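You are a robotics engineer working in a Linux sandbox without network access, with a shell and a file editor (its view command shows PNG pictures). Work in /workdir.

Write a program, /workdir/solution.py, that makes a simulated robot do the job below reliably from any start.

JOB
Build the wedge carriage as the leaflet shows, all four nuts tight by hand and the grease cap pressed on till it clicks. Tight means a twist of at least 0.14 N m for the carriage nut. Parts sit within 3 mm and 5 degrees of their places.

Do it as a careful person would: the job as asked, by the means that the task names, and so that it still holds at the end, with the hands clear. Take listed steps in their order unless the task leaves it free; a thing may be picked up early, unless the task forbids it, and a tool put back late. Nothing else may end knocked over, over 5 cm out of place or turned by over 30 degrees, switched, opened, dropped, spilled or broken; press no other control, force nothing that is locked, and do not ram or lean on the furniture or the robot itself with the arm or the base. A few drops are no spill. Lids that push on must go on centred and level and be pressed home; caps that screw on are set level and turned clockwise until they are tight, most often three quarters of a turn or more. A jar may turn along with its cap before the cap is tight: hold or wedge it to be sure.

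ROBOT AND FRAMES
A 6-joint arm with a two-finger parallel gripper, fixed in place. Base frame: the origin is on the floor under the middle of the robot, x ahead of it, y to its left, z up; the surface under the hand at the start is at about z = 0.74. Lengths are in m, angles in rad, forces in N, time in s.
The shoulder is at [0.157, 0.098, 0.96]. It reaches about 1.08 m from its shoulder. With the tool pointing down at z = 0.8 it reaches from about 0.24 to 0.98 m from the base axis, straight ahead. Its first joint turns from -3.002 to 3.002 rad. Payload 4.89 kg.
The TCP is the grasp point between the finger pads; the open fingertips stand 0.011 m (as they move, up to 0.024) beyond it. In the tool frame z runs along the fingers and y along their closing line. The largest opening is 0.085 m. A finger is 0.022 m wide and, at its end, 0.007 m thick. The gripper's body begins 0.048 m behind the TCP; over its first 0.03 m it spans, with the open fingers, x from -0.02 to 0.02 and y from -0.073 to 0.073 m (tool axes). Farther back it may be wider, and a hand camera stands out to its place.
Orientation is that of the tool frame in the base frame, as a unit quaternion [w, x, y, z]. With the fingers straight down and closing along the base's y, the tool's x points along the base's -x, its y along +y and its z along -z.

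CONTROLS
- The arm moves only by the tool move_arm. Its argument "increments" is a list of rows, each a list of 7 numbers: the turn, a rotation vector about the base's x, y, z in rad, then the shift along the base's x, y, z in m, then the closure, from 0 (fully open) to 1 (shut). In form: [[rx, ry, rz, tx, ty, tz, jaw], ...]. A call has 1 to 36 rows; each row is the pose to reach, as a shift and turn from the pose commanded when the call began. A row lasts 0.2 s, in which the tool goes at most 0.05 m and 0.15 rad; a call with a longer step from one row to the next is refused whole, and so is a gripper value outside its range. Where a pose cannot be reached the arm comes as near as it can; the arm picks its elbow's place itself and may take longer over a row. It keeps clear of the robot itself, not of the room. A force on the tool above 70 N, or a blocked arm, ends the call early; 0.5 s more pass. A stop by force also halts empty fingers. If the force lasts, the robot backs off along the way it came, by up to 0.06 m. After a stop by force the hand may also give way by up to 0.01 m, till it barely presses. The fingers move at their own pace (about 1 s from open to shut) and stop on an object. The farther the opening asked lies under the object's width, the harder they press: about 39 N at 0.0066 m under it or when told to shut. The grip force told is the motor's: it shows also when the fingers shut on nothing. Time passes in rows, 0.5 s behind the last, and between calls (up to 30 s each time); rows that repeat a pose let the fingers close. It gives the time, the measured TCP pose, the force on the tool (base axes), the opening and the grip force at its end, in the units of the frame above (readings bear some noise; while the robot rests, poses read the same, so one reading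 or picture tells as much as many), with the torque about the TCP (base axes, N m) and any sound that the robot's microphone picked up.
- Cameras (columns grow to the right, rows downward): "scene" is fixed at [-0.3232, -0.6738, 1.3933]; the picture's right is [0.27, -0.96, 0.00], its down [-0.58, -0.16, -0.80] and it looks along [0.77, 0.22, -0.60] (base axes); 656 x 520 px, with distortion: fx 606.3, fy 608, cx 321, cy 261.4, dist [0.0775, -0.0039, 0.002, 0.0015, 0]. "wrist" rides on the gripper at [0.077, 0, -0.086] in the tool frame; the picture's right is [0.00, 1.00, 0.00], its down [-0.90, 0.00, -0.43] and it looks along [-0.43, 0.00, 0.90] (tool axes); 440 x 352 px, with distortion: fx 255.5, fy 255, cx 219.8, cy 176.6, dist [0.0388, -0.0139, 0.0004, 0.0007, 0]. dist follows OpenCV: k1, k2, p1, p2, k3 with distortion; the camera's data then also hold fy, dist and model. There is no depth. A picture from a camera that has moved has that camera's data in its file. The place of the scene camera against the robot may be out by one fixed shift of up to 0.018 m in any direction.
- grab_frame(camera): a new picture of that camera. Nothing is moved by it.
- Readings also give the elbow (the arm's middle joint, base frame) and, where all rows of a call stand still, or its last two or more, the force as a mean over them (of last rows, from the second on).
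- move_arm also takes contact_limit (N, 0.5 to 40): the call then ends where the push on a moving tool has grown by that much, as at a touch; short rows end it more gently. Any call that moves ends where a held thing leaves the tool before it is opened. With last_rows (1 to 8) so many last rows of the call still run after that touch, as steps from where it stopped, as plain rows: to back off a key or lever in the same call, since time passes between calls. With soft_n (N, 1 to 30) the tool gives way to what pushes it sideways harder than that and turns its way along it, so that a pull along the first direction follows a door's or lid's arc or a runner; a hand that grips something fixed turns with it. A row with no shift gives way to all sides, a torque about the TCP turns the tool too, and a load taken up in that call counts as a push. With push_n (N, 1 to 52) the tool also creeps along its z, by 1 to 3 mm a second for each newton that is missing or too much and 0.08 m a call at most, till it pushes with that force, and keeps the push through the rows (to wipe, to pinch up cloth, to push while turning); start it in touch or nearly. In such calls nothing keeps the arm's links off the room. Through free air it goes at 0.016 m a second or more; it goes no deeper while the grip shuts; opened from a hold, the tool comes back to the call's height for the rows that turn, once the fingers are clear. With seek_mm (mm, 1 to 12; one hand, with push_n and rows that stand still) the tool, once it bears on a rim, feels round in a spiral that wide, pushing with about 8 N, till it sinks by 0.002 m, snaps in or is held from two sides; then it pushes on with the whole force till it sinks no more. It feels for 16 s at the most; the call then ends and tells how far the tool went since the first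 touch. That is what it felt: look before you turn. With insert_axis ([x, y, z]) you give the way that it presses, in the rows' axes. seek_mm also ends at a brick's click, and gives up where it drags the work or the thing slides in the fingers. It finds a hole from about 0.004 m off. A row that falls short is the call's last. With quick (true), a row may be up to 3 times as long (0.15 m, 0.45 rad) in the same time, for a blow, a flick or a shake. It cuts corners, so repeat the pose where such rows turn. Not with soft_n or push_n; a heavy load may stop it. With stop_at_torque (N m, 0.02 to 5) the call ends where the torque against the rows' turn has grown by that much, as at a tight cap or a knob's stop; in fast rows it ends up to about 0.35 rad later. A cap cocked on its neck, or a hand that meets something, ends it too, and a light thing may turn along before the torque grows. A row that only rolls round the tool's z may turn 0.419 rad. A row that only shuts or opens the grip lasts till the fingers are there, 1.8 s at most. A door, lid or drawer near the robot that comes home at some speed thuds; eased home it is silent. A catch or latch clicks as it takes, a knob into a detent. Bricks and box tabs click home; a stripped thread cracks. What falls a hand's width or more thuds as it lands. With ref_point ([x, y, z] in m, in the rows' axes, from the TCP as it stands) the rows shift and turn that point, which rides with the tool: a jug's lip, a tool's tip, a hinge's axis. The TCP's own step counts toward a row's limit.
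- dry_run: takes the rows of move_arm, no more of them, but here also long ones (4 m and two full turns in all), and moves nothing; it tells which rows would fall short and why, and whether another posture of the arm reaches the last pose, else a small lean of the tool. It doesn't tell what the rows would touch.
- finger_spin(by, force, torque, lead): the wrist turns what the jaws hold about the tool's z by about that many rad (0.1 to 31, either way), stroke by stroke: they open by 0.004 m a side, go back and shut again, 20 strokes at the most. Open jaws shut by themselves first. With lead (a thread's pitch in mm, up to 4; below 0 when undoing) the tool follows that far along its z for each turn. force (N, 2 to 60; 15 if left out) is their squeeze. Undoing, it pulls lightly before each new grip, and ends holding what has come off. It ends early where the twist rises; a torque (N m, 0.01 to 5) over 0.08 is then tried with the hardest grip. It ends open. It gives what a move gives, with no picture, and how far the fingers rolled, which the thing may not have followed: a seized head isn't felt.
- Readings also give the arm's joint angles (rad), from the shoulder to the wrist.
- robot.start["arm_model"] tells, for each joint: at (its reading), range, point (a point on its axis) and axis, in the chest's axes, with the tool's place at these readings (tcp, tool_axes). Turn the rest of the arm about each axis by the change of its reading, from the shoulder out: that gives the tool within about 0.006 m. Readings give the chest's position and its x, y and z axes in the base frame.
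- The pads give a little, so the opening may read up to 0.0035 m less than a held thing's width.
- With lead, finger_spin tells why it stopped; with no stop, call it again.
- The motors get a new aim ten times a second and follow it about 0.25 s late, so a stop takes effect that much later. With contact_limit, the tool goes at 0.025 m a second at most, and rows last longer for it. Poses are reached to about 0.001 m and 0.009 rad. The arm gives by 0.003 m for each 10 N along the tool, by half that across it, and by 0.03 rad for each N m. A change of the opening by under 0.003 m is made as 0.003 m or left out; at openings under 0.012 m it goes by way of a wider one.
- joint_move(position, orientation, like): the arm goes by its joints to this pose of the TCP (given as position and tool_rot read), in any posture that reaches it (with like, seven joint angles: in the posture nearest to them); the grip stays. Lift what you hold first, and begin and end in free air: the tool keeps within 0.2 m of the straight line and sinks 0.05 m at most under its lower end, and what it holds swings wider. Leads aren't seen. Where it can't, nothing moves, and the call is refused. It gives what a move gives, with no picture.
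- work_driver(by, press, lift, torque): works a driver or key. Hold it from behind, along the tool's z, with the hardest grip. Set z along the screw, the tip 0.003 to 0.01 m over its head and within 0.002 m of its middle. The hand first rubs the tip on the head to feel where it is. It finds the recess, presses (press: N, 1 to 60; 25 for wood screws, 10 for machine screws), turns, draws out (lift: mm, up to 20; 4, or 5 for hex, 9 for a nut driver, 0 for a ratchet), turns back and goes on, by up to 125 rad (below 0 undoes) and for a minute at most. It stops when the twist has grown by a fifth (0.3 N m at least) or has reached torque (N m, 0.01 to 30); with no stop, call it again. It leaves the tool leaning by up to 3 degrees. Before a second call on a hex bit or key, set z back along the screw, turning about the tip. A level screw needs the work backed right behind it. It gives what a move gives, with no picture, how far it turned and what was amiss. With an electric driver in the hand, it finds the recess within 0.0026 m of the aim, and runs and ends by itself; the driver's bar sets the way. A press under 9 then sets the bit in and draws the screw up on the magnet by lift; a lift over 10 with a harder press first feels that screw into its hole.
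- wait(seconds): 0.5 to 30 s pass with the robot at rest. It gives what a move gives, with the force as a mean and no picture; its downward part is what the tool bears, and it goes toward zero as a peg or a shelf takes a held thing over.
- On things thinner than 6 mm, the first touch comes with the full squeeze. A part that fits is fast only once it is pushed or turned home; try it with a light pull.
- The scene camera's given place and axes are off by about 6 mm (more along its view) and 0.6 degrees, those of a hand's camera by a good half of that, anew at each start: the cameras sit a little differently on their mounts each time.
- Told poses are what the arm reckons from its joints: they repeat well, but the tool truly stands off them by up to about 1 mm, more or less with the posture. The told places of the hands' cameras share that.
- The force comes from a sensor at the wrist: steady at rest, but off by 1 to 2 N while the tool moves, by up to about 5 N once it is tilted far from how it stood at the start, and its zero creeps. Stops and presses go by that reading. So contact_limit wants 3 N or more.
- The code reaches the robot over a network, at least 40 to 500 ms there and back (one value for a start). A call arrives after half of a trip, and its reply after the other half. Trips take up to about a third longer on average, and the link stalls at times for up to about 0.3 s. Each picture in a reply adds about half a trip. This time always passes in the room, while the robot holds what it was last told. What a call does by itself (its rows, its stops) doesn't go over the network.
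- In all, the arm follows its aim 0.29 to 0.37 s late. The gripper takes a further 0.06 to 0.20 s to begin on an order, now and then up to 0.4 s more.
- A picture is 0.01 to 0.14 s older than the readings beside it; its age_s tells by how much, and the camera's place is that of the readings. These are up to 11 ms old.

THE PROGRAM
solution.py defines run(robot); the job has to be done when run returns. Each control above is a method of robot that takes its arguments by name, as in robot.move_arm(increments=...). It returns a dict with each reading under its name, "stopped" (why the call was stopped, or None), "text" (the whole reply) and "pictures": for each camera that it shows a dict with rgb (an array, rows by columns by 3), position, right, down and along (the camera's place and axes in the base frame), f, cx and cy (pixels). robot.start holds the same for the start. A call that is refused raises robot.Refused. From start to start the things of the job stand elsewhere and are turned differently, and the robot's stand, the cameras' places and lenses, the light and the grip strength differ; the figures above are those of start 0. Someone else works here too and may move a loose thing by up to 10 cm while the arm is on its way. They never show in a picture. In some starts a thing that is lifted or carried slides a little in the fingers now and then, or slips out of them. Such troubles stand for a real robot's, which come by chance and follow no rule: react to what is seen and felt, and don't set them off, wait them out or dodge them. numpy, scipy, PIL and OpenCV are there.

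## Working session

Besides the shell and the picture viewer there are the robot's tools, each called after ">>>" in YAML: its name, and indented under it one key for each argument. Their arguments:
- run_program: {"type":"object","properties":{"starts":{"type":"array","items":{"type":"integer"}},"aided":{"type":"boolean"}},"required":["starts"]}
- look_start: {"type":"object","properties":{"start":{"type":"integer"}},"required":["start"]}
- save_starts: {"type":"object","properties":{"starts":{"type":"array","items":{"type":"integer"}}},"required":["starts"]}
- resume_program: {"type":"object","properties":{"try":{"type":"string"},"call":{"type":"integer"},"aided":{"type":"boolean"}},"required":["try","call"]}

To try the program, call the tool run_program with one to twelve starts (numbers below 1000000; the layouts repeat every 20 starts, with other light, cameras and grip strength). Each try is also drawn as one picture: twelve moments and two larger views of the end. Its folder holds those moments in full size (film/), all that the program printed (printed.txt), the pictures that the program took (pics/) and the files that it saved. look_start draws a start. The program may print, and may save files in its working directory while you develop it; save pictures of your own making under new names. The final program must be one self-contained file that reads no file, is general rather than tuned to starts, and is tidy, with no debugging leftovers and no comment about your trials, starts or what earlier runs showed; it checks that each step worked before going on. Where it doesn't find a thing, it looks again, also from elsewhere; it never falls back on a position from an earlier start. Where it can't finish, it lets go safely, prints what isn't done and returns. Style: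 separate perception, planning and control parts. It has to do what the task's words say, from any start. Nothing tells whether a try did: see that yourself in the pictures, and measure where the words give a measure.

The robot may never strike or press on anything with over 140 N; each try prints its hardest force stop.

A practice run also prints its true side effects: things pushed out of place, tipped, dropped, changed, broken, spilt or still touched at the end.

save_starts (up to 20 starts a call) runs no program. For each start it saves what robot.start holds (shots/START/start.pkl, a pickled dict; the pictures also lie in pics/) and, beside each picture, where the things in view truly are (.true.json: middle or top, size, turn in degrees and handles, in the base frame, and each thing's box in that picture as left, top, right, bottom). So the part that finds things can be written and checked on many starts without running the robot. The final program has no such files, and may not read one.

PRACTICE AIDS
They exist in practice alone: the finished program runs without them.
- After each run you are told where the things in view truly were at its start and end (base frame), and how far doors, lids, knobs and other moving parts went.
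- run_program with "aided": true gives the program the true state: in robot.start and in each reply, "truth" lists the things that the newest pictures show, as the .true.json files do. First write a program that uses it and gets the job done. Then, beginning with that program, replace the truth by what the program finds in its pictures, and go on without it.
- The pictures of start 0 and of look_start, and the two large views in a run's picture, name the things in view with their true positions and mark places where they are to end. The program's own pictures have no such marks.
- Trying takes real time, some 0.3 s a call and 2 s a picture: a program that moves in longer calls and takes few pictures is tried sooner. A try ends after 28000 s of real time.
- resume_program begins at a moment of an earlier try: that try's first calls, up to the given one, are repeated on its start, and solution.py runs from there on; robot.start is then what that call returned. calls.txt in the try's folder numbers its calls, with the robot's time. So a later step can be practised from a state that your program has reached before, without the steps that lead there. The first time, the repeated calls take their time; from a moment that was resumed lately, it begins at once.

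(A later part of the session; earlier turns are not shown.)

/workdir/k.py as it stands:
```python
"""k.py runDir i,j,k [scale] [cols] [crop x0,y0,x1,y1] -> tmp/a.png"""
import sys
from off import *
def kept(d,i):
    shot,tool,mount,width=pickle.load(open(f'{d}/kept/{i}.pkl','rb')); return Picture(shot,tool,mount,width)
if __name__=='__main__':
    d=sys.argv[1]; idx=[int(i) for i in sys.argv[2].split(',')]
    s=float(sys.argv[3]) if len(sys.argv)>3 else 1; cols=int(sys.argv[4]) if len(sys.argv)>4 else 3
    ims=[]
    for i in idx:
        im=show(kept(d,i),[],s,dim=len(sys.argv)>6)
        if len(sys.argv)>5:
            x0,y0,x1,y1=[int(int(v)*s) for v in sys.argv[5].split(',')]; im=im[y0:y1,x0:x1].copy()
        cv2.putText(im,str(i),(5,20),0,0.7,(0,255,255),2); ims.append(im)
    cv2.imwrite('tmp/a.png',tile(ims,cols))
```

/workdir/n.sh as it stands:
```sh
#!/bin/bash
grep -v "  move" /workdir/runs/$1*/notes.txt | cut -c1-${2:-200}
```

```bash
cd /workdir && ./n.sh 021_start305 230 | grep -v -e " plate " -e "slide" -e "reached" -e "closed" -e "entering" -e " down " -e "touch" -e picked | sed -n 12,200p | cut -c1-230 | head -120
```

```text
[157s p46] SLOT 0 wear pad real 181 cpu 30
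[199s p49]   search wear pad 0.08 0.99@0(0.7731,-0.2331,0.7462) 0.41@0(0.7534,-0.1734,0.7462) 0.26@0(0.8237,-0.2586,0.7462) 0.22@0(0.7476,-0.2838,0.7462) TRUE (0.7730,-0.2340,0.7460)@0
[222s p50] DROP wear pad 0.99@46(0.6663,-0.2959,0.8570)
[222s p50] SETBACK the wear pad has slipped out of the fingers
[234s p53]   search wear pad 0.19 0.98@0(0.6387,-0.3520,0.7462) 0.41@0(0.5754,-0.3530,0.7462) 0.39@0(0.6958,-0.3511,0.7462) 0.27@0(0.7102,-0.4265,0.7462) TRUE (0.6250,-0.2960,0.7460)@0 (0.6380,-0.3530,0.7460)@0
[245s p56]   search wear pad 0.08 0.98@0(0.6386,-0.3524,0.7462) 0.43@0(0.6811,-0.2704,0.7462) 0.41@0(0.5801,-0.3533,0.7462) 0.40@0(0.5723,-0.3201,0.7462) TRUE (0.6250,-0.2960,0.7460)@0 (0.6380,-0.3530,0.7460)@0
[318s p69] SETBACK the wear pad didn't go in
[346s p72]   search wear pad 0.08 0.99@0(0.7866,-0.2133,0.7462) 0.40@0(0.8444,-0.2304,0.7462) 0.39@0(0.7292,-0.1963,0.7462) 0.24@0(0.7604,-0.1637,0.7462) TRUE (0.7860,-0.2140,0.7460)@0
[387s p76] SLOT 1 wear pad real 409 cpu 34
[402s p79]   search wear pad 0.08 0.98@0(0.6263,-0.2955,0.7462) 0.42@0(0.5716,-0.3204,0.7462) 0.41@0(0.6785,-0.2717,0.7462) 0.23@0(0.6461,-0.2426,0.7462) TRUE (0.6250,-0.2960,0.7460)@0
[423s p80] DROP wear pad 0.98@0(0.4731,-0.3830,0.8186)
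[423s p80] SETBACK the wear pad has slipped out of the fingers
[435s p83]   search wear pad 0.19 0.95@13(0.5305,-0.4003,0.7598) 0.40@0(0.5303,-0.4033,0.7462) 0.33@0(0.5853,-0.3703,0.7462) 0.31@38(0.5260,-0.3977,0.7755) TRUE (0.5300,-0.4010,0.7590)@14 (0.4540,-0.3100,0.7570)@0
[450s p86]   search wear pad 0.08 0.95@13(0.5309,-0.4002,0.7594) 0.36@0(0.5303,-0.4028,0.7462) 0.20@0(0.5461,-0.3486,0.7462) 0.17@0(0.5809,-0.3718,0.7462) TRUE (0.5300,-0.4010,0.7590)@14 (0.4540,-0.3100,0.7570)@0
[450s p86]   rearrange wear pad w30 open44 lean10 roll-2 mid[ 0. -0. 18.] -> lean0 roll0 tilt3 low-3.2 at[ 0.705 -0.24 ] None
[493s p89]   search wear pad 0.08 0.99@0(0.7050,-0.2404,0.7462) 0.41@0(0.7622,-0.2619,0.7462) 0.39@0(0.6492,-0.2195,0.7462) 0.23@0(0.6541,-0.2642,0.7462) TRUE (0.7040,-0.2410,0.7460)@0
[530s p92] SLOT 2 dowel pin real 544 cpu 45
[544s p95]   search dowel pin 0.06 0.86@0(0.4718,-0.5008,0.7540) 0.21@90(0.4676,-0.5095,0.7450) 0.18@0(0.5190,-0.5313,0.7540) 0.16@90(0.4799,-0.4991,0.7450) TRUE (0.4710,-0.5020,0.7540)@0
[565s p96] DROP dowel pin 0.86@0(0.4802,-0.2840,0.8257)
[565s p96] SETBACK the dowel pin has slipped out of the fingers
[577s p99]   search dowel pin 0.19 0.51@0(0.4802,-0.2828,0.7657) 0.42@58(0.2879,-0.1952,0.7502) 0.36@82(0.3147,-0.1678,0.7459) 0.34@74(0.3026,-0.1791,0.7458) TRUE (0.4790,-0.2840,0.7680)@2
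[592s p102]   search dowel pin 0.06 0.86@0(0.4797,-0.2829,0.7669) 0.33@43(0.4758,-0.2911,0.7707) 0.21@85(0.5010,-0.2782,0.7437) 0.15@50(0.5238,-0.2990,0.7489) TRUE (0.4790,-0.2840,0.7680)@2
[608s p103] SETBACK the dowel pin has slipped out of the fingers
[620s p106]   search dowel pin 0.19 0.78@81(0.4671,-0.2841,0.7619) 0.39@0(0.4802,-0.2835,0.7425) 0.38@46(0.3206,-0.1862,0.7521) 0.31@72(0.3150,-0.1774,0.7435) TRUE (0.4660,-0.2840,0.7610)@90
[634s p109]   search dowel pin 0.06 0.64@88(0.4665,-0.2839,0.7607) 0.23@80(0.4485,-0.2738,0.7620) 0.17@0(0.4778,-0.2825,0.7627) 0.15@88(0.4139,-0.2358,0.7536) TRUE (0.4660,-0.2840,0.7610)@90
[634s p109]   rearrange dowel pin None None
[634s p109] SETBACK the dowel pin can't be taken where it lies
[657s p112]   search dowel pin 0.06 0.81@0(0.1800,-0.4059,0.7540) 0.22@0(0.1392,-0.4304,0.7540) 0.22@90(0.1906,-0.4081,0.7450) 0.21@0(0.2093,-0.3599,0.7540) TRUE (0.1790,-0.4060,0.7540)@0
[698s p114]    sought 9.0 [  0.7   0.1   9.1   2.1   5.8 -19.3]
[716s p115]    sought 9.1 [  0.4   1.4   9.1 -11.9  13.9  17.5]
[734s p116]    sought 9.5 [ -1.5  -0.5   9.5   5.4 -28.  -17.4]
[736s p116] SETBACK the dowel pin didn't go in
[762s p119]   search dowel pin 0.06 0.88@0(0.5971,-0.2671,0.7540) 0.13@90(0.6055,-0.2607,0.7450) 0.10@90(0.5966,-0.2780,0.7450) TRUE (0.5970,-0.2680,0.7540)@0
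[801s p121]    sought 7.8 [ 1.  -0.8  7.8  4.9  6.6 -2.2]
[826s p122]    sought 3.1 [  0.7   0.4   3.1 -10.3   6.4  -4. ]
[841s p122]    pressed -0.1 [-8.7  6.3 50. ]
[841s p122] SLOT 3 dowel pin real 992 cpu 69
[855s p125]   search dowel pin 0.06 0.71@88(0.4615,-0.2895,0.7627) 0.21@85(0.4423,-0.2689,0.7632) 0.18@85(0.4857,-0.2365,0.7489) 0.17@56(0.4870,-0.2705,0.7508) TRUE (0.4800,-0.2840,0.7580)@2 (0.4620,-0.2900,0.7610)@90
[855s p125]   rearrange dowel pin w28 open33 lean50 roll2 mid[-7. -0. 23.] -> lean0 roll0 tilt90 low-3.1 at[ 0.591 -0.264] None
[882s p125] SETBACK the dowel pin has slipped out of the fingers
[895s p128]   search dowel pin 0.19 0.67@90(0.5476,-0.2685,0.7450) 0.41@74(0.5047,-0.3860,0.7557) 0.39@0(0.5450,-0.4926,0.7540) 0.37@79(0.4305,-0.4576,0.7610) TRUE (0.4800,-0.2840,0.7580)@2 (0.5470,-0.2700,0.7450)@90
[909s p131]   search dowel pin 0.06 0.60@90(0.5473,-0.2686,0.7450) 0.38@22(0.5473,-0.2755,0.7525) 0.32@0(0.5384,-0.2758,0.7540) 0.27@0(0.5377,-0.2667,0.7540) TRUE (0.4800,-0.2840,0.7580)@2 (0.5470,-0.2700,0.7450)@90
[909s p131]   rearrange dowel pin w10 open24 lean40 roll-0 mid[ 4. -0. 27.] -> lean50 roll0 tilt0 low-3.4 at[ 0.62  -0.266] None
[959s p134]   search dowel pin 0.06 0.87@0(0.5971,-0.2663,0.7540) 0.15@90(0.5991,-0.2766,0.7450) 0.13@90(0.6051,-0.2590,0.7450) TRUE (0.5970,-0.2670,0.7540)@0
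[981s p135] DROP dowel pin 0.87@50(0.4804,-0.3876,0.8341)
[981s p135] SETBACK the dowel pin has slipped out of the fingers
[994s p138]   search dowel pin 0.19 0.72@90(0.5635,-0.3669,0.7450) 0.59@27(0.5519,-0.3646,0.7554) 0.28@73(0.4631,-0.4730,0.7574) 0.26@0(0.5105,-0.3589,0.7546) TRUE (0.4800,-0.2840,0.7580)@2 (0.5630,-0.3680,0.7450)@90
[1008s p141]   search dowel pin 0.06 0.58@90(0.5634,-0.3682,0.7450) 0.46@23(0.5518,-0.3665,0.7568) 0.31@90(0.5586,-0.3785,0.7450) 0.28@90(0.5676,-0.3559,0.7450) TRUE (0.5630,-0.3680,0.7450)@90
[1008s p141]   rearrange dowel pin w10 open15 lean60 roll-0 mid[-5.  0. 28.] -> lean30 roll0 tilt180 low-4.0 at[ 0.581 -0.259] None
[1059s p144]   search dowel pin 0.06 0.92@0(0.5970,-0.2674,0.7540) 0.17@90(0.5992,-0.2777,0.7450) 0.14@90(0.6063,-0.2625,0.7450) TRUE (0.5970,-0.2680,0.7540)@0
[1100s p146]    sought 4.6 [  1.6   0.7   4.6   1.5  -2.1 -13.8]
[1117s p146]    pressed 0.1 [-7.   9.2 49.6]
[1117s p146] SLOT 4 brass shim real 1290 cpu 99
[1131s p149]   search brass shim 0.08 0.93@0(0.3159,-0.6581,0.7628) 0.33@0(0.3309,-0.5668,0.7628) 0.33@0(0.2244,-0.6726,0.7628) 0.31@0(0.3692,-0.6052,0.7628) TRUE (0.2770,-0.6200,0.7630)@0 (0.3150,-0.6580,0.7630)@0
[1150s p150] DROP brass shim 0.93@56(0.3070,-0.6725,0.8714)
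[1150s p150] SETBACK the brass shim has slipped out of the fingers
[1162s p153]   search brass shim 0.19 0.94@0(0.3086,-0.7490,0.7408) 0.36@0(0.3311,-0.5669,0.7628) 0.35@0(0.2250,-0.6724,0.7628) 0.33@0(0.3715,-0.7080,0.7408) TRUE 
[1174s p156]   search brass shim 0.08 0.97@0(0.3086,-0.7485,0.7408) 0.34@0(0.3710,-0.7067,0.7408) 0.30@0(0.2459,-0.7902,0.7408) 0.23@0(0.2176,-0.6798,0.7628) TRUE 
[1216s p159] SLOT 5 brass shim real 1387 cpu 103
[1229s p162]   search brass shim 0.08 0.95@0(0.2778,-0.6198,0.7628) 0.32@0(0.3329,-0.5649,0.7628) 0.30@0(0.2241,-0.6744,0.7628) 0.17@0(0.2869,-0.6427,0.7628) TRUE (0.2770,-0.6200,0.7630)@0
[1251s p163] DROP brass shim 0.95@36(0.2740,-0.6087,0.8376)
[1251s p163] SETBACK the brass shim has slipped out of the fingers
[1263s p166]   search brass shim 0.19 0.83@0(0.2667,-0.5886,0.7628) 0.31@0(0.2247,-0.6497,0.7628) 0.26@0(0.3074,-0.5257,0.7628) 0.14@0(0.3269,-0.5386,0.7628) TRUE (0.2660,-0.5890,0.7600)@12
[1274s p169]   search brass shim 0.08 0.92@11(0.2671,-0.5886,0.7598) 0.71@0(0.2667,-0.5886,0.7628) 0.26@0(0.3100,-0.5249,0.7628) 0.25@0(0.2241,-0.6490,0.7628) TRUE (0.2660,-0.5890,0.7600)@12
[1274s p169]   rearrange brass shim w26 open40 lean11 roll11 mid[20. -0. 24.] -> lean0 roll0 tilt2 low-2.8 at[ 0.126 -0.827] None
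[1292s p169] SETBACK the brass shim isn't between the fingers as it should be
[1305s p172]   search brass shim 0.08 0.92@4(0.2690,-0.5888,0.7599) 0.65@0(0.2686,-0.5892,0.7628) 0.46@47(0.2661,-0.5866,0.7691) 0.29@0(0.2318,-0.6550,0.7628) TRUE (0.2680,-0.5890,0.7600)@4
[1305s p172]   rearrange brass shim w26 open40 lean1 roll-1 mid[20.  0. 20.] -> lean0 roll0 tilt4 low-1.8 at[ 0.126 -0.827] None
[1351s p175]   search brass shim 0.08 0.96@0(0.1252,-0.8070,0.7408) 0.30@0(0.1316,-0.8817,0.7408) 0.30@0(0.1188,-0.7321,0.7408) 0.10@0(0.1090,-0.8742,0.7408) TRUE (0.1240,-0.8070,0.7410)@0
[1398s p180] SLOT 6 spacer bar real 1557 cpu 117
[1410s p183]   search spacer bar 0.08 0.94@0(0.3404,-0.2495,0.7490) 0.30@0(0.2791,-0.2926,0.7490) 0.29@0(0.4018,-0.2063,0.7490) 0.10@0(0.2453,-0.2089,0.7490) TRUE (0.3400,-0.2500,0.7490)@0
[1436s p184] DROP spacer bar 0.94@57(0.5048,-0.2746,0.8325)
[1436s p184] SETBACK the spacer bar has slipped out of the fingers
[1450s p187]   search spacer bar 0.19 0.84@0(0.5104,-0.2625,0.7490) 0.25@0(0.5560,-0.1875,0.7490) 0.23@0(0.3302,-0.1634,0.7490) 0.11@0(0.6978,-0.4486,0.7490) TRUE (0.5100,-0.2630,0.7490)@0 (0.4860,-0.1610,0.7490)@0
[1460s p190]   search spacer bar 0.08 0.86@0(0.5106,-0.2628,0.7490) 0.26@0(0.4615,-0.2061,0.7490) 0.24@0(0.5595,-0.3194,0.7490) 0.23@0(0.5626,-0.1899,0.7490) TRUE (0.5100,-0.2630,0.7490)@0 (0.4860,-0.1610,0.7490)@0
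[1460s p190]   rearrange spacer bar None ('push', 0.05, np.float64(-0.8191520442889918), array([0.0197, 0.017 , 0.    ]))
[1489s p193]   search spacer bar 0.08 0.84@0(0.5105,-0.2626,0.7490) 0.27@0(0.5564,-0.1875,0.7490) 0.23@0(0.5594,-0.3192,0.7490) 0.11@0(0.4668,-0.2016,0.7490) TRUE (0.5100,-0.2630,0.7490)@0 (0.4860,-0.1610,0.7490)@0
[1489s p193]   rearrange spacer bar None ('push', 0.05, np.float64(-0.8191520442889919), array([0.0121, 0.0105, 0.    ]))
[1520s p196]   search spacer bar 0.08 0.86@0(0.5109,-0.2626,0.7490) 0.27@0(0.5566,-0.1875,0.7490) 0.25@0(0.4619,-0.2058,0.7490) 0.23@0(0.5597,-0.3194,0.7490) TRUE (0.5100,-0.2630,0.7490)@0 (0.4860,-0.1610,0.7490)@0
[1520s p196]   rearrange spacer bar None ('push', 0.05, np.float64(-0.8191520442889919), array([0.0121, 0.0104, 0.    ]))
[1552s p199]   search spacer bar 0.08 0.86@0(0.5106,-0.2626,0.7490) 0.27@0(0.5564,-0.1875,0.7490) 0.26@0(0.4616,-0.2058,0.7490) 0.23@0(0.5594,-0.3192,0.7490) TRUE (0.5100,-0.2630,0.7490)@0 (0.4860,-0.1610,0.7490)@0
[1552s p199]   rearrange spacer bar None ('push', 0.05, np.float64(-0.8191520442889919), array([0.0121, 0.0104, 0.    ]))
[1583s p202]   search spacer bar 0.08 0.86@0(0.5108,-0.2625,0.7490) 0.27@0(0.5565,-0.1874,0.7490) 0.25@0(0.4619,-0.2058,0.7490) 0.23@0(0.5597,-0.3192,0.7490) TRUE (0.5100,-0.2630,0.7490)@0 (0.4860,-0.1610,0.7490)@0
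[1583s p202]   rearrange spacer bar None ('push', 0.05, np.float64(-0.8191520442889919), array([0.0121, 0.0104, 0.    ]))
[1614s p205]   search spacer bar 0.08 0.86@0(0.5108,-0.2626,0.7490) 0.27@0(0.5564,-0.1876,0.7490) 0.25@0(0.4620,-0.2057,0.7490) 0.22@0(0.5596,-0.3194,0.7490) TRUE (0.5100,-0.2630,0.7490)@0 (0.4860,-0.1610,0.7490)@0
[1614s p205]   rearrange spacer bar None ('push', 0.05, np.float64(-0.8191520442889919), array([0.0121, 0.0104, 0.    ]))
[1635s p205] SETBACK the spacer bar couldn't be put right
[1647s p208]   search spacer bar 0.08 0.86@0(0.5109,-0.2625,0.7490) 0.27@0(0.5565,-0.1874,0.7490) 0.25@0(0.4622,-0.2055,0.7490) 0.23@0(0.5596,-0.3194,0.7490) TRUE (0.5100,-0.2630,0.7490)@0 (0.4860,-0.1610,0.7490)@0
[1647s p208]   rearrange spacer bar None ('push', 0.05, np.float64(-0.8191520442889919), array([0.0122, 0.0104, 0.    ]))
[1678s p211]   search spacer bar 0.08 0.86@0(0.5110,-0.2626,0.7490) 0.27@0(0.5566,-0.1876,0.7490) 0.26@0(0.4622,-0.2058,0.7490) 0.23@0(0.5597,-0.3196,0.7490) TRUE (0.5100,-0.2630,0.7490)@0 (0.4860,-0.1610,0.7490)@0
[1678s p211]   rearrange spacer bar None ('push', 0.05, np.float64(-0.8191520442889919), array([0.0122, 0.0104, 0.    ]))
[1709s p214]   search spacer bar 0.08 0.86@0(0.5111,-0.2625,0.7490) 0.26@0(0.5565,-0.1876,0.7490) 0.26@0(0.4625,-0.2053,0.7490) 0.22@0(0.5596,-0.3195,0.7490) TRUE (0.5110,-0.2630,0.7490)@0 (0.4860,-0.1610,0.7490)@0
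[1720s p217]   search spacer bar 0.19 0.82@0(0.5110,-0.2621,0.7490) 0.26@0(0.5561,-0.1873,0.7490) 0.15@0(0.3521,-0.1434,0.7490) TRUE (0.5110,-0.2630,0.7490)@0 (0.4860,-0.1610,0.7490)@0
[1731s p220]   search spacer bar 0.08 0.86@0(0.5112,-0.2623,0.7490) 0.26@0(0.4627,-0.2053,0.7490) 0.23@0(0.5597,-0.3194,0.7490) 0.23@0(0.5615,-0.1893,0.7490) TRUE (0.5110,-0.2630,0.7490)@0 (0.4860,-0.1610,0.7490)@0
[1741s p223]   search spacer bar 0.08 0.96@0(0.4866,-0.1606,0.7490) 0.59@0(0.5121,-0.2636,0.7490) 0.31@0(0.4167,-0.1336,0.7490) 0.19@0(0.3923,-0.0917,0.7490) TRUE (0.5110,-0.2630,0.7490)@0 (0.4860,-0.1610,0.7490)@0
[1794s p231] SLOT 7 spacer bar real 1902 cpu 130
[1871s p257]    keeper bar 0.96(0.695,-0.038,0.745) 0.93(0.572,-0.100,0.745) 0.22(0.637,0.020,0.745) 0.21(0.505,-0.055,0.745)
[1871s p257]    spacer bar 0.71(0.511,-0.262,0.749) 0.22(0.263,-0.235,0.749) 0.12(0.591,-0.939,0.749)
[1871s p257]    washer 0.98(0.182,-0.564,0.764) 0.96(0.261,-0.484,0.764) 0.94(0.142,-0.603,0.764) 0.93(0.222,-0.524,0.764) 0.63(0.261,-0.484,0.756) 0.61(0.182,-0.564,0.756)
[1871s p257]    flanged bush 0.76(0.048,-0.575,0.751) L0.30(0.068,-0.571,0.770) L0.23(0.058,-0.680,0.756)
[1871s p257]    nut 0.85(0.137,-0.437,0.745) 0.84(0.220,-0.359,0.745) 0.80(0.120,-0.568,0.759) L0.62(0.097,-0.469,0.748)
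[1871s p257]    grease cap 0.90(0.061,-0.682,0.746) L0.21(0.040,-0.590,0.747) L0.18(0.031,-0.576,0.746)
[1902s p260]   search spacer bar 0.08 0.84@0(0.5110,-0.2625,0.7490) 0.27@0(0.4624,-0.2054,0.7490) 0.21@0(0.5594,-0.3194,0.7490) TRUE (0.5110,-0.2630,0.7490)@0 (0.4800,-0.2840,0.7660)@0
[1902s p260]   rearrange spacer bar None ('push', 0.0, np.float64(-0.9999999999999999), array([-0.0816,  0.096 ,  0.    ]))
[1932s p263]   search spacer bar 0.08 0.88@0(0.4913,-0.2405,0.7490) 0.28@0(0.4418,-0.1843,0.7490) 0.07@0(0.5534,-0.3219,0.7490) TRUE (0.4910,-0.2410,0.7490)@0 (0.4780,-0.2830,0.7660)@0
[1932s p263]   rearrange spacer bar None ('push', 0.0, np.float64(-1.0), array([-0.0832,  0.0946,  0.    ]))
[1943s p263] SETBACK the fingers met something behind the spacer bar
[1957s p266]   search spacer bar 0.08 0.86@0(0.4914,-0.2404,0.7490) 0.28@0(0.4418,-0.1841,0.7490) 0.07@0(0.5515,-0.3214,0.7490) TRUE (0.4910,-0.2410,0.7490)@0 (0.4780,-0.2830,0.7660)@0
[1957s p266]   rearrange spacer bar None ('push', 0.0, np.float64(-1.0), array([-0.0833,  0.0946,  0.    ]))
[1970s p266] SETBACK the fingers met something behind the spacer bar
[1983s p269]   search spacer bar 0.08 0.89@0(0.4913,-0.2407,0.7490) 0.28@0(0.4418,-0.1843,0.7490) 0.06@0(0.5516,-0.3210,0.7490) TRUE (0.4910,-0.2410,0.7490)@0 (0.4780,-0.2830,0.7660)@0
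[1983s p269]   rearrange spacer bar None ('push', 0.0, np.float64(-1.0), array([-0.0832,  0.0946,  0.    ]))
[1996s p269] SETBACK the fingers met something behind the spacer bar
[2010s p272]   search spacer bar 0.08 0.89@0(0.4913,-0.2406,0.7490) 0.28@0(0.4419,-0.1843,0.7490) 0.07@0(0.5521,-0.3216,0.7490) TRUE (0.4910,-0.2410,0.7490)@0 (0.4780,-0.2830,0.7660)@0
[2010s p272]   rearrange spacer bar None ('push', 0.0, np.float64(-1.0), array([-0.0832,  0.0946,  0.    ]))
[2023s p272] SETBACK the fingers met something behind the spacer bar
[2036s p275]   search spacer bar 0.08 0.89@0(0.4915,-0.2408,0.7490) 0.28@0(0.4419,-0.1844,0.7490) 0.07@0(0.5519,-0.3213,0.7490) TRUE (0.4910,-0.2410,0.7490)@0 (0.4780,-0.2830,0.7660)@0
[2036s p275]   rearrange spacer bar None ('push', 0.0, np.float64(-1.0), array([-0.0833,  0.0946,  0.    ]))
[2070s p278]   search spacer bar 0.08 0.91@0(0.4106,-0.1489,0.7490) 0.28@0(0.3613,-0.0926,0.7490) 0.27@0(0.4598,-0.2053,0.7490) 0.12@0(0.3685,-0.0505,0.7490) TRUE (0.4100,-0.1490,0.7490)@0
[2093s p279] DROP spacer bar 0.91@30(0.3390,-0.4246,0.8270)
```

```bash
cd /workdir && f=runs/021_start305/notes.txt; grep -n -e calibrated -e gauged $f | cut -c1-200; awk '/^\[24[5-9]s|^\[2[5-8][0-9]s/' $f | grep -v "move" | cut -c1-170 | head -20; echo; awk '/^\[3[4-8][0-9]s/' $f | grep -v "move" | cut -c1-170;  echo; awk '/^\[14[6-8][0-9]s/' $f | cut -c1-260 | sed 's/stopped in row/STOP/; s/the force on the tool changed by as much as was asked; the commanded pose now lies on the row.s line, as far along as the tool got//' | head -14
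```

```text
23:[67s p20] calibrated 12 [ 0.078  -0.0006 -0.0945] [ 0.4038 -0.3602  0.74  ] -135.05306554169104 0.96
27:[80s p20] gauged 0.7400469384085757
[245s p56]   search wear pad 0.08 0.98@0(0.6386,-0.3524,0.7462) 0.43@0(0.6811,-0.2704,0.7462) 0.41@0(0.5801,-0.3533,0.7462) 0.40@0(0.5723,-0.3201,0.7462) TRUE (0.6250,-0.
[256s p56]   reached [ 0.3  0.1  0.1  4.  -4.   3.4] [-0.3  0.6 -0.3] skims False opening 0.038
[258s p56]   closed 0.03 of 0.03
[258s p57]   picked wear pad w 0.03 at [-7.72 -0.05 23.95] fit [-0.1  0.  -1.2  0.   1.1  0.4] 0.98 130 shift 1.4
[266s p58]    slide [-0.1 -0.   0.4  0.1 -6.   1.4] 0.97 shift 0.3
[266s p58]    plate [-0.78  0.39 -3.47] 0.94 86
[268s p58]    entering [0. 0.] True 3.8 inside 2.000000000000001 [-0.9  0.4 -0.3]
[270s p59]    slide [-0.1 -0.   0.3  0.1 -6.9  1.3] 0.98 shift 0.3
[270s p59]    plate [-0.59  0.26 -3.7 ] 0.94 86
[273s p59]    entering [0. 0.] True 4.0 inside 2.000000000000001 [-0.8  0.8 -0.9]
[275s p60]    slide [-0.1 -0.   0.3  0.1 -8.1  1.5] 0.98 shift 0.4
[275s p60]    plate [-0.65  0.07 -2.63] 0.94 86
[277s p60]    entering [0.7 0. ] True 2.4 inside 2.000000000000001 [-0.4  0.7 -0.9]
[279s p61]    slide [ -0.1  -0.    0.2   0.5 -12.8   1.7] 0.98 shift 0.6
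[279s p61]    plate [-0.47  0.3  -3.  ] 0.94 87
[282s p61]    entering [-0.7  0. ] True 4.4 inside 2.000000000000001 [ 0.2  0.1 -0.6]
[284s p62]    slide [ -0.1  -0.    0.2   0.  -16.9   1.3] 0.98 shift 0.8
[284s p62]    plate [-0.65  0.31 -4.23] 0.93 87
[286s p62]    entering [0.  0.7] True 3.5 inside 2.000000000000001 [-0.1  0.4 -0.2]
[288s p63]    slide [ -0.2  -0.    0.2   0.1 -18.6   1.6] 0.98 shift 0.9

[346s p72]   search wear pad 0.08 0.99@0(0.7866,-0.2133,0.7462) 0.40@0(0.8444,-0.2304,0.7462) 0.39@0(0.7292,-0.1963,0.7462) 0.24@0(0.7604,-0.1637,0.7462) TRUE (0.7860,-0.
[356s p72]   reached [ 0.2 -0.6  0.3  5.9 -0.9 -3.2] [ 0.4  0.4 -0.3] skims False opening 0.044
[358s p72]   closed 0.03 of 0.03
[358s p73]   picked wear pad w 0.03 at [ 0.4   0.6  24.15] fit [-0.1  0.1 -0.4  0.   2.6  2.7] 0.95 133 shift 0.6
[368s p74]    slide [ 0.1 -0.1 -0.   0.1 -0.5  1. ] 0.95 shift 0.2
[368s p74]    plate [-0.11 -0.05  1.44] 0.93 97
[370s p74]    entering [0. 0.] True 3.3 inside 2.000000000000001 [ 0.   0.6 -1.2]
[372s p75]    slide [ 0.1 -0.1 -0.   0.1 -1.5  0.7] 0.95 shift 0.2
[372s p75]    plate [ 0.09 -0.22  2.69] 0.93 97
[374s p75]    entering [0. 0.] False 1.6 inside 2.000000000000001 [ 0.4  0.2 -0.7]
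[374s p76]    slide [-0.1 -0.1  0.1  0.1 -0.5  0.7] 0.98 shift 0.1
[376s p76]    down 0.2 [-0.5  1.3  5.7]
[387s p76]    touch True 0.7 [ 0.   0.4 -0.5]
[387s p76] SLOT 1 wear pad real 409 cpu 34

[1460s p189]      move 13 {} None F [ 0.2  0.7 -1.1] w 0.0852 off [ 0.1  0.2  0.  -5.7 -2.   2.1] 
[1460s p190]   search spacer bar 0.08 0.86@0(0.5106,-0.2628,0.7490) 0.26@0(0.4615,-0.2061,0.7490) 0.24@0(0.5595,-0.3194,0.7490) 0.23@0(0.5626,-0.1899,0.7490) TRUE (0.5100,-0.2630,0.7490)@0 (0.4860,-0.1610,0.7490)@0
[1460s p190]   rearrange spacer bar None ('push', 0.05, np.float64(-0.8191520442889918), array([0.0197, 0.017 , 0.    ]))
[1464s p190]      move 9 {} None F [-1.1  1.  -0.7] w 0.0504 off [ 0.1 -0.4 -0.   2.9  1.3 -2.7] 
[1466s p190]      move 1 {} None F [-1.3  0.9 -0.7] w 0.0504 off [ 0.1 -0.5 -0.   1.8 -1.1 -1.9] 
[1469s p190]      move 14 {'contact_limit': 6} None F [-1.4  0.8 -0.6] w 0.0504 off [-0.  -0.6 -0.3  1.8 -1.1 -1.9] 
[1475s p190]      move 25 {'contact_limit': 12} None F [-1.7 -0.4 -1.1] w 0.0504 off [ 0.4 -0.8  0.2  1.3 -0.8 -1.3] 
[1476s p190]      move 1 {} None F [-1.4  0.5 -0.9] w 0.0504 off [-0.3  0.7  0.   2.   1.9 -1.7] 
[1478s p190]      move 4 {} None F [-1.4  0.6 -1.2] w 0.0504 off [-0.2  0.2  0.   0.9 -0.5 -0.9] 
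[1481s p190]      move 9 {} None F [ 0.5  0.4 -1.9] w 0.0852 off [-0.2 -0.1  0.3 -4.4  0.5 -0.2] 
[1485s p191]      move 13 {} None F [-0.1  0.6 -1.9] w 0.0852 off [-0.5 -0.   0.2 -1.   4.4  1.6] 
[1489s p192]      move 13 {} None F [ 0.8  0.3 -1.8] w 0.0852 off [-0.5  0.1  0.3  6.   5.3  1.1] 
[1489s p193]   search spacer bar 0.08 0.84@0(0.5105,-0.2626,0.7490) 0.27@0(0.5564,-0.1875,0.7490) 0.23@0(0.5594,-0.3192,0.7490) 0.11@0(0.4668,-0.2016,0.7490) TRUE (0.5100,-0.2630,0.7490)@0 (0.4860,-0.1610,0.7490)@0
[1489s p193]   rearrange spacer bar None ('push', 0.05, np.float64(-0.8191520442889919), array([0.0121, 0.0105, 0.    ]))
```

```bash
cd /workdir && python k.py runs/021_start305 57,58,188,189,261,262 1.2 3
```

```text
(no output)
```

View /workdir/tmp/a.png

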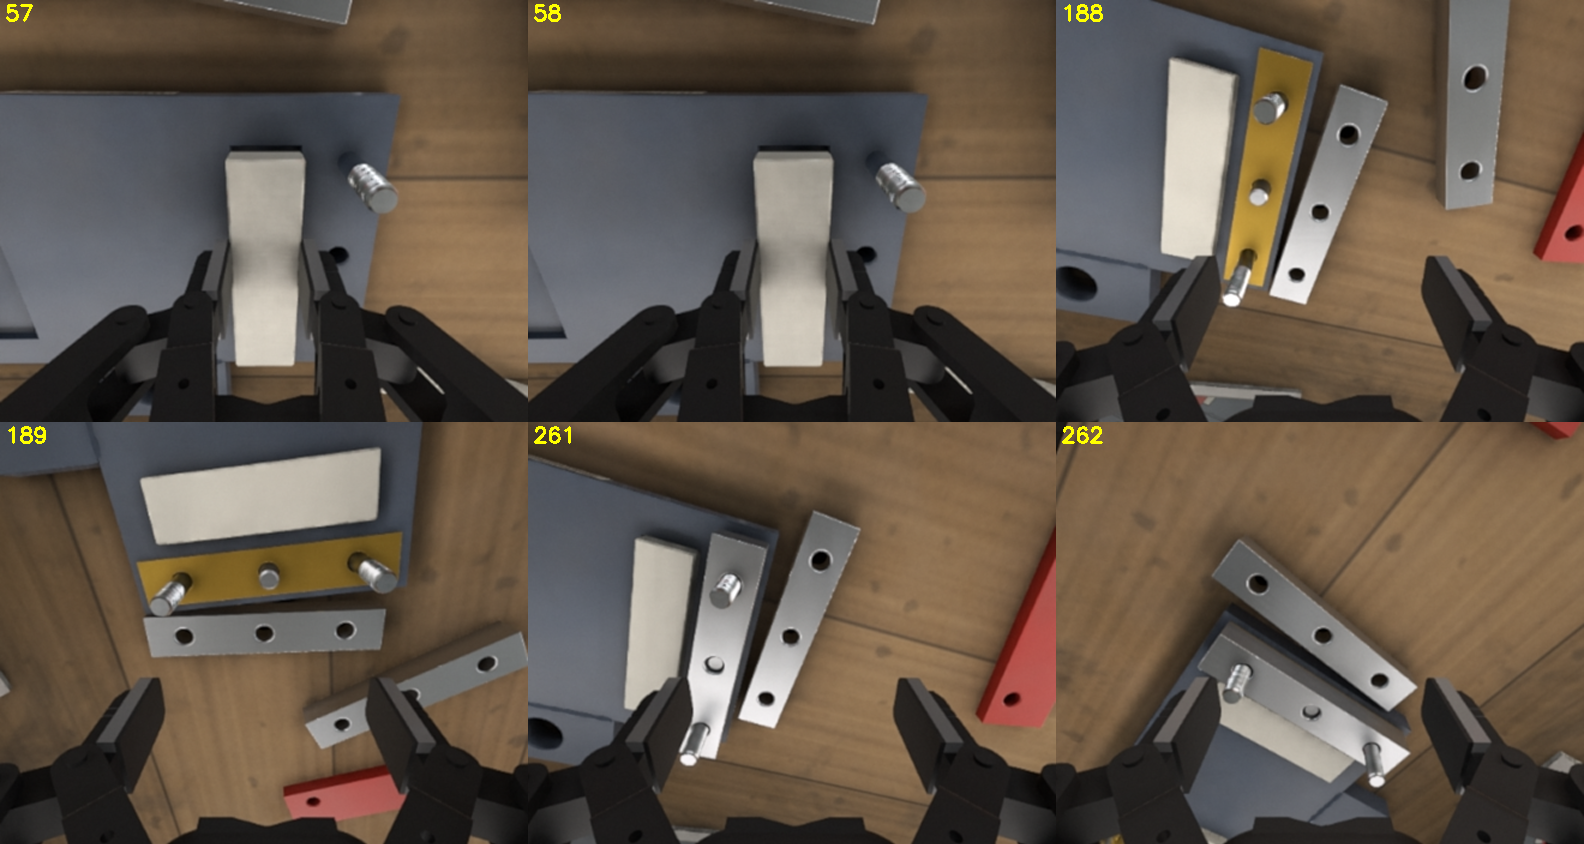

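```bash
cd /workdir && for d in runs/021_* runs/019_*; do echo "== $d $(grep calibrated $d/notes.txt | cut -d' ' -f5-9)"; grep -e SLOT -e entering -e sought $d/notes.txt | awk '/SLOT/{printf "\n%s:", $4} /entering/{ for(i=1;i<=NF;i++) if($i=="True"||$i=="False") printf " %s%s", substr($i,1,1), $(i+1)} /sought/{printf " S%s(%s %s %s)", $4,$5,$6,$7}' | tr '\n' ' ' | cut -c1-700; echo; done
```

```text
== runs/021_start301 [ 0.0742 -0.0006 -0.0895] [
 0: F1.4 1: F1.0 2: T11.4 S6.1([ 0.6 1.2) 3: T11.2 S4.7([ 0.6 0.3) 4: F39.5 5: T41.2 F39.6 6: F37.5 7: 18: T13.1 S5.5([-0.3 -0.6 5.5) 19: T8.7 S8.6([ -0.1 1.6) T8.9 S8.8([-2.3 -0.9 8.8) T8.7 S8.7([-0.3 0.5 8.7) T8.8 S8.7([ -2.2 0.1) T8.9 S8.7([-3.6 -1.2 8.7) T8.6 S8.6([0.1 0.3 8.6) T8.8 S8.8([ -0. 0.6) T8.9 S9.0([ -1.7 -2.4) T8.8 S8.7([-1.2 0.5 8.7) T8.8 S8.7([ -0.7 0.8) T8.9 S8.6([-1.1 -0.8 8.6) T8.8 S8.7([-1.5 0.9 8.7) T8.7 S8.6([ 0.1 1.) T9.0 S8.7([ 2.4 -0.4) T8.9 S8.7([ 0.1 -0.6)

== runs/021_start305 [ 0.078  -0.0006 -0.0945]
 0: T3.8 T4.0 T2.4 T4.4 T3.5 T2.2 T3.6 T4.0 T4.4 T4.6 T3.8 T2.5 T3.3 F1.6 1: F0.5 2: T11.1 S9.0([ 0.7 0.1) T11.2 S9.1([ 0.4 1.4) T11.1 S9.5([ -1.5 -0.5) T11.1 S7.8([ 1. -0.8) T10.8 S3.1([ 0.7 0.4) 3: T11.1 S4.6([ 1.6 0.7) 4: F39.2 5: F38.9 F38.7 6: T43.7 T42.6 F37.4 F37.5 7: T40.0 F37.8 8: F19.7 9: F19.8 10: F9.4 11: F9.6 12: F9.6 13: F9.9 14: T8.2 18: 19:

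== runs/021_start306 [ 0.0779  0.0011 -0.0871]
 0: T4.1 T4.4 T4.4 F1.5 1: T4.2 T4.4 T4.0 T4.5 T4.4 F1.1 2: T11.2 S3.5([ -0.1 -0.5) 3: T11.2 S4.6([ 0.1 -0.4) 4: F39.3 5: F38.9 T42.6 T42.0 F39.2 6: F37.4 7: 18: T13.9 S6.1([ 0.5 -1.3) 19:

== runs/021_start309 [ 0.0797 -0.0013 -0.0911] [
 0: F0.6 1: F1.4 2: F10.1 F10.2 T10.1 S5.2([ 1.8 -0.5) 3: T10.9 S4.5([ 1.1 1.) 4: F39.2 5: 6: F37.3 7: 18: T14.0 S8.2([ 0.1 -0.5) 19: F4.4

== runs/021_start317 
 0:

== runs/021_start319 [ 0.0775 -0.0014 -0.092 ]
 0: F0.5 1: F0.8 2: T11.5 S3.4([ 0.1 1.) 3: T11.0 S4.0([-0. -0.8 4.) 4: F39.3 5: 18: 19:

== runs/019_start208 [ 0.0738  0.001 
 0: F0.7 1: T4.0 F0.8 2: T11.6 S6.0([-0.3 0.2 6.) 3: T11.3 S5.4([ -0.2 1.4) 4: F39.1 5: F39.2 6: F37.2 F37.1 7: F37.3 8: F19.7 F19.4 9: F19.5 10: F9.1 11: F9.7 12: F9.8 13: F9.6 14: T8.4 15: T8.4 16: T8.5 17: T8.3 18: F11.4 19: F4.2

== runs/019_start210 [ 0.0755 -0.0062 -0.0901] [
 0: F1.4 1: T4.2 T4.4 F1.2 2: T11.9 S5.4([ -1. 0.2) 3: T11.4 S4.6([ 0.2 0.1) 4: F39.3 5: F39.3 6: F37.6 7: F37.6 8: F19.9 9: F19.0 10: F9.6 11: F9.4 12: F9.5 13:

== runs/019_start213 [ 0.0772  0.0028 -0.0854]
 0: F1.7 1: F0.8 2: T11.4 S3.7([ -0.5 -0.5) 3: T11.3 S4.6([-0.4 -0.3 4.6) 4: F39.3 5: F39.0 6: F37.3 7: F37.5 8: F19.8 9: F19.7 10: F9.5 11: F10.0 12: F9.3 13: F9.8 14: T8.2 15: T8.3 16: T8.3 17: T8.5 18: F13.0 F13.2 T13.7 S3.9([-0.2 0.1 3.9) 19: F4.6

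== runs/019_start214 [ 0.0785 -0.0026 -0.0884] [0.5665
 0: F1.2 1:

== runs/019_start215 [ 0.0723 -0.0006 -0.0862] [
 0: F1.0 1: F1.3 2: T11.2 S3.9([-0.3 -0.1 3.9) 3: T10.4 S4.5([ 0.1 -0.2) 4: F39.3 5:

== runs/019_start216 [ 0.0789  0.0027 -0.0824]
 0: T4.7 T4.7 T4.0 F1.2 1: T4.5 F0.6 2: T11.6 S4.7([-0. -0.4 4.7) 3: T10.9 S4.9([ -0.3 0.1) 4: F39.8 5: T41.7 T41.6 T41.5 F39.1 6: F37.7 7: F37.3 8: F19.6 9: T21.4 F20.0 10: F8.8 11: F9.7 12: F9.7 13: F9.4 14: T8.4 15: T8.3 16: T8.5 17: T8.3 18: T14.2 S6.7([ 0.1 -0.1) 19: F5.2
```

```bash
cd /workdir && cat > s.sh <<'EOF'
#!/bin/bash
# s.sh run from to [width] [all]: short notes between two robot times
awk -v a=$2 -v b=$3 '{t=substr($1,2)+0; if(t>=a&&t<=b)print}' /workdir/runs/$1*/notes.txt | { if [ -z "$5" ]; then grep -v "  move"; else cat; fi; } | sed -E 's/stopped in row/STOP/; s/the force on the tool changed by as much as was asked; the commanded pose now lies on the row.s line, as far along as the tool got//; s/ 0\.[0-3][0-9]@[0-9]+\([^)]*\)//g; s/np.float64//g; s/  +/ /g' | cut -c1-${4:-200}
EOF
chmod +x s.sh; for s in 306 309 319 301; do echo "== $s"; grep -e SETBACK -e FAILED -e SLOT runs/021_start$s/notes.txt | grep -v slipped | cut -c1-70 | sed 's/real.*//' | tr '\n' ';' | sed 's/SETBACK the//g; s/ p[0-9]*\]/]/g'; echo; done
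```

```text
== 306
[140s] SLOT 0 wear pad ;[273s] SLOT 1 wear pad ;[352s]  wear pad isn't between the fingers as it should;[461s] SLOT 2 dowel pin ;[617s] SLOT 3 dowel pin ;[724s] SLOT 4 brass shim ;[866s] SLOT 5 brass shim ;[944s]  fingers met something beside the brass shim;[973s]  fingers met something beside the brass shim;[1004s]  fingers met something beside the brass shim;[1033s]  fingers met something beside the brass shim;[1063s]  fingers met something beside the brass shim;[1135s] SLOT 6 spacer bar ;[1222s] SLOT 7 spacer bar ;[1665s]  spacer bar couldn't be put right;[2208s] FAILED 7 spacer bar;[2208s] SLOT 18 flanged bush ;[2357s] SLOT 19 grease cap ;[2665s]  grease cap couldn't be put right;[3548s] FAILED 19 grease cap;
== 309
[166s] SLOT 0 wear pad ;[305s] SLOT 1 wear pad ;[411s] SLOT 2 dowel pin ;[637s] SLOT 3 dowel pin ;[759s] SLOT 4 brass shim ;[869s] SLOT 5 brass shim ;[962s] SLOT 6 spacer bar ;[1259s] SLOT 7 spacer bar ;[1769s] FAILED 7 spacer bar;[1769s] SLOT 18 flanged bush ;[2039s] SLOT 19 grease cap ;
== 319
[155s] SLOT 0 wear pad ;[328s] SLOT 1 wear pad ;[414s] SLOT 2 dowel pin ;[671s] SLOT 3 dowel pin ;[887s] SLOT 4 brass shim ;[1134s]  brass shim can't be taken where it lies;[1190s] SLOT 5 brass shim ;[1248s]  brass shim can't be taken where it lies;[1622s]  brass shim couldn't be put right;[2076s]  brass shim couldn't be put right;[2352s]  brass shim can't be taken where it lies;[2788s] FAILED 5 brass shim;[2788s] SLOT 18 flanged bush ;[3432s] FAILED 18 flanged bush;[3432s] SLOT 19 grease cap ;[3548s]  fingers met something beside the grease cap;[3616s]  fingers met something beside the grease cap;[3648s]  fingers met something beside the grease cap;[3681s]  fingers met something beside the grease cap;[3714s]  fingers met something beside the grease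 cap;[3747s]  fingers met something beside the grease cap;[3780s]  fingers met something beside the grease cap;[3813s]  fingers met something beside the grease cap;[3846s]  fingers met something beside the grease cap;[3846s] FAILED 19 grease cap;
== 301
[159s] SLOT 0 wear pad ;[285s] SLOT 1 wear pad ;[433s] SLOT 2 dowel pin ;[616s] SLOT 3 dowel pin ;[792s] SLOT 4 brass shim ;[951s] SLOT 5 brass shim ;[1052s] SLOT 6 spacer bar ;[1416s]  spacer bar couldn't be put right;[1762s] SLOT 7 spacer bar ;[2351s]  spacer bar couldn't be put right;[2645s]  spacer bar couldn't be put right;[3256s] FAILED 7 spacer bar;[3256s] SLOT 18 flanged bush ;[3701s] SLOT 19 grease cap ;[3913s]  grease cap isn't between the fingers as it sh;[4099s]  grease cap didn't go in;[4126s]  grease cap can't be taken where it lies;[4231s]  grease cap didn't go in;[4341s]  grease cap didn't go in;[4367s]  grease cap can't be taken where it lies;[4472s]  grease cap didn't go in;[4582s]  grease cap didn't go in;[4582s] FAILED 19 grease cap;
```

```bash
cd /workdir && ./s.sh 021_start306 890 1100 190 | grep -v -e slide -e " plate" | head -16; echo ...; ./s.sh 021_start306 1240 1480 190| head -16; echo ...; ./s.sh 021_start306 2440 2680 190 | head -20
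```

```text
[890s p132] reached [-0.4 -0. 0.1 2.6 -1.1 1. ] [-0.1 0. 0.4] skims False opening 0.04
[892s p132] closed 0.0259 of 0.026
[892s p133] picked brass shim w 0.0259 at [ 0.26 0.29 20.35] fit [ 0. -0.2 -0.1 -0.1 -2.6 0.3] 0.93 246 shift 0.4
[900s p133] DROP brass shim 0.93@25(0.3926,-0.5735,0.8227)
[900s p133] SETBACK the brass shim has slipped out of the fingers
[912s p136] search brass shim 0.19 0.93@1(0.4100,-0.5737,0.7649) 0.42@22(0.4248,-0.5815,0.7721) TRUE (0.5060,-0.4120,0.7570)@0 (0.4110,-0.5740,0.7650)@180
[929s p139] search brass shim 0.08 0.90@0(0.4099,-0.5736,0.7648) TRUE (0.4110,-0.5740,0.7650)@180
[944s p139] reached [ 0.2 -0.1 -2.5 -2.3 -2. 1. ] [-1.3 -1.4 2.5] skims True opening 0.04
[944s p139] SETBACK the fingers met something beside the brass shim
[957s p142] search brass shim 0.08 0.90@0(0.4099,-0.5736,0.7649) TRUE (0.4110,-0.5740,0.7650)@180
[973s p142] reached [-0. -0.4 -2.6 2.9 1.4 2. ] [-0.8 -1.6 3.5] skims True opening 0.04
[973s p142] SETBACK the fingers met something beside the brass shim
[986s p145] search brass shim 0.08 0.89@0(0.4099,-0.5736,0.7650) TRUE (0.4110,-0.5740,0.7650)@180
[1004s p145] reached [-0.1 0.1 -2.6 0.7 1.5 -0.6] [-1.2 -1.2 1.9] skims True opening 0.04
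[1004s p145] SETBACK the fingers met something beside the brass shim
[1016s p148] search brass shim 0.08 0.89@0(0.4100,-0.5735,0.7648) TRUE (0.4110,-0.5740,0.7650)@180
...
[1244s p179] reached [ 0.3 -0.1 -0.2 0.6 4.4 -1.3] [0.4 0.1 0.5] skims False opening 0.04
[1246s p179] closed 0.0259 of 0.026
[1246s p180] picked spacer bar w 0.0259 at [ 0.22 -0.12 22.3 ] fit [-0.6 -0. 0.7 -0.1 -5.8 0.5] 0.89 246 shift 0.8
[1257s p180] DROP spacer bar 0.95@41(0.4572,-0.5110,0.8624)
[1257s p180] SETBACK the spacer bar has slipped out of the fingers
[1270s p183] search spacer bar 0.19 TRUE (0.4890,-0.4620,0.7770)@78 (0.5060,-0.4110,0.7660)@0 (0.4930,-0.4650,0.7770)@78 (0.4970,-0.4670,0.7770)@78
[1289s p186] search spacer bar 0.19 TRUE (0.5010,-0.4700,0.7770)@78 (0.5060,-0.4110,0.7660)@0
[1307s p189] search spacer bar 0.19 TRUE (0.5010,-0.4700,0.7770)@78 (0.5060,-0.4110,0.7660)@0
[1322s p192] search spacer bar 0.19 TRUE (0.5010,-0.4700,0.7770)@78 (0.5060,-0.4110,0.7660)@0
[1339s p195] search spacer bar 0.19 TRUE (0.5010,-0.4700,0.7770)@78 (0.5060,-0.4110,0.7660)@0
[1356s p198] search spacer bar 0.19 0.74@76(0.5000,-0.4682,0.7773) TRUE (0.5010,-0.4700,0.7770)@78 (0.5060,-0.4110,0.7660)@0
[1374s p201] search spacer bar 0.08 0.76@78(0.5002,-0.4698,0.7773) TRUE (0.5010,-0.4700,0.7770)@78 (0.5060,-0.4110,0.7660)@0
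[1374s p201] rearrange spacer bar w18 open32 lean12 roll12 mid[ 0. 0. 24.] -> lean55 roll-55 tilt145 low-1.7 at[ 0.7 -0.371] None
[1394s p201] reached [-0.8 -0.1 0.6 1. 2.7 -1.5] [ 0. -1.2 0.7] skims False opening 0.032
[1396s p201] closed 0.0179 of 0.018000000000000002
[1407s p201] set down [ 0.1 -0.2 1.5 -1.8 -5.9 2.1] [-0.7 4.6 -4. ] 0.76@145(0.6879,-0.3875,0.7632)
...
[2450s p352] search grease cap 0.06 0.80@180(0.4875,-0.6033,0.7465) TRUE 
[2450s p352] rearrange grease cap None ('push', 0.0, (-0.8660254037844387), array([ 0.0485, -0.028 , 0. ]))
[2492s p355] search grease cap 0.06 0.85@180(0.4878,-0.6036,0.7465) 0.55@75(0.4951,-0.6001,0.7572) TRUE 
[2492s p355] rearrange grease cap None ('push', 0.0, (-0.90630778703665), array([ 0.0572, -0.033 , 0. ]))
[2534s p358] search grease cap 0.06 0.80@0(0.4885,-0.6042,0.7477) TRUE 
[2534s p358] rearrange grease cap None ('push', 0.0, (-0.9396926207859082), array([ 0.0431, -0.0358, 0. ]))
[2567s p361] search grease cap 0.06 0.81@180(0.4887,-0.6043,0.7465) TRUE 
[2567s p361] rearrange grease cap None ('push', 0.0, (-0.90630778703665), array([ 0.0572, -0.033 , 0. ]))
[2608s p364] search grease cap 0.06 0.86@0(0.4892,-0.6046,0.7470) TRUE 
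[2608s p364] rearrange grease cap None ('push', 0.0, (-0.9063077870366503), array([ 0.0568, -0.0336, 0. ]))
[2642s p367] search grease cap 0.06 0.77@0(0.4891,-0.6048,0.7470) TRUE 
[2642s p367] rearrange grease cap None ('push', 0.0, (-0.90630778703665), array([ 0.0601, -0.0273, 0. ]))
[2665s p367] SETBACK the grease cap couldn't be put right
[2678s p370] search grease cap 0.06 0.54@58(0.4952,-0.6049,0.7508) TRUE 
```

```bash
cd /workdir && ./s.sh 021_start306 1408 1700 170| head -14; echo; ./s.sh 021_start306 2451 2480 170 all; python k.py runs/021_start306 137,181,182,203,350,354 1.2 3
```

```text
[1422s p204] search spacer bar 0.08 0.78@89(0.6764,-0.3990,0.7536) TRUE (0.6770,-0.3990,0.7530)@90
[1422s p204] rearrange spacer bar w18 open32 lean1 roll1 mid[ 0. -0. 20.] -> lean56 roll-55 tilt145 low-0.3 at[ 0.699 -0.374] None
[1445s p204] reached [ 0.6 0.4 -0. 2.6 -0.4 3.2] [0.4 0. 0.5] skims False opening 0.032
[1447s p204] closed 0.0179 of 0.018000000000000002
[1458s p204] set down [-0.4 -0.1 -0.1 -1.8 -5. -0.1] [-1. 5.1 -5.7] 0.78@144(0.6870,-0.3868,0.7647)
[1473s p207] search spacer bar 0.08 0.76@90(0.6781,-0.3973,0.7531) TRUE (0.6790,-0.3970,0.7530)@90
[1473s p207] rearrange spacer bar w18 open32 lean0 roll-0 mid[ 0. 0. 24.] -> lean56 roll-55 tilt35 low-2.5 at[ 0.701 -0.372] None
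[1496s p207] reached [-0. -0.2 -0.1 3.1 0.6 3.3] [ 0. 0.4 -0.1] skims False opening 0.032
[1498s p207] closed 0.0179 of 0.018000000000000002
[1509s p207] set down [ 0.4 -0.5 1.7 -5.6 -1.9 -0.6] [-0.8 4.9 -4.2] 0.76@36(0.6881,-0.3870,0.7646)
[1524s p210] search spacer bar 0.08 0.75@90(0.6768,-0.3994,0.7535) 0.46@68(0.6586,-0.3974,0.7882) TRUE (0.6770,-0.3990,0.7530)@90
[1524s p210] rearrange spacer bar w18 open32 lean0 roll0 mid[ 0. 0. 20.] -> lean56 roll-55 tilt145 low-0.2 at[ 0.699 -0.374] None
[1548s p210] reached [ 0.1 0.3 -0.1 -2. -2.5 1.6] [ 0.3 -0.2 0.6] skims False opening 0.032
[1550s p210] closed 0.0179 of 0.018000000000000002

[2468s p352] move 14 {} None F [ 0.5 2.3 -1.1] w 0.0 off [ 0.2 0.2 0.2 0.4 -4.1 -2.6] 
[2468s p352] move 1 {} None F [ 0.5 2.2 -1.1] w 0.0 off [ 0.1 0.1 0. -1.1 -2.5 0.5] 
[2472s p352] move 15 {'contact_limit': 6} None F [ 0.9 2.6 -1.2] w 0.0 off [-0.2 0.3 -0.4 -1. -3.7 -0.3] 
[2478s p352] move 25 {'contact_limit': 12} None F [ 0.7 2.4 -1.4] w 0.0 off [ 0.1 -0.1 0.3 -0.7 -2.6 -0.2] 
[2479s p352] move 1 {} None F [ 1. 1.9 -1.6] w 0.0 off [-0.3 0.4 -0.4 -0.5 -1.8 -0.1] 
[2480s p352] move 4 {} None F [ 0.9 1.7 -0.8] w 0.0 off [-0.2 -0.2 0.2 2.4 1.4 -0.4] 
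```

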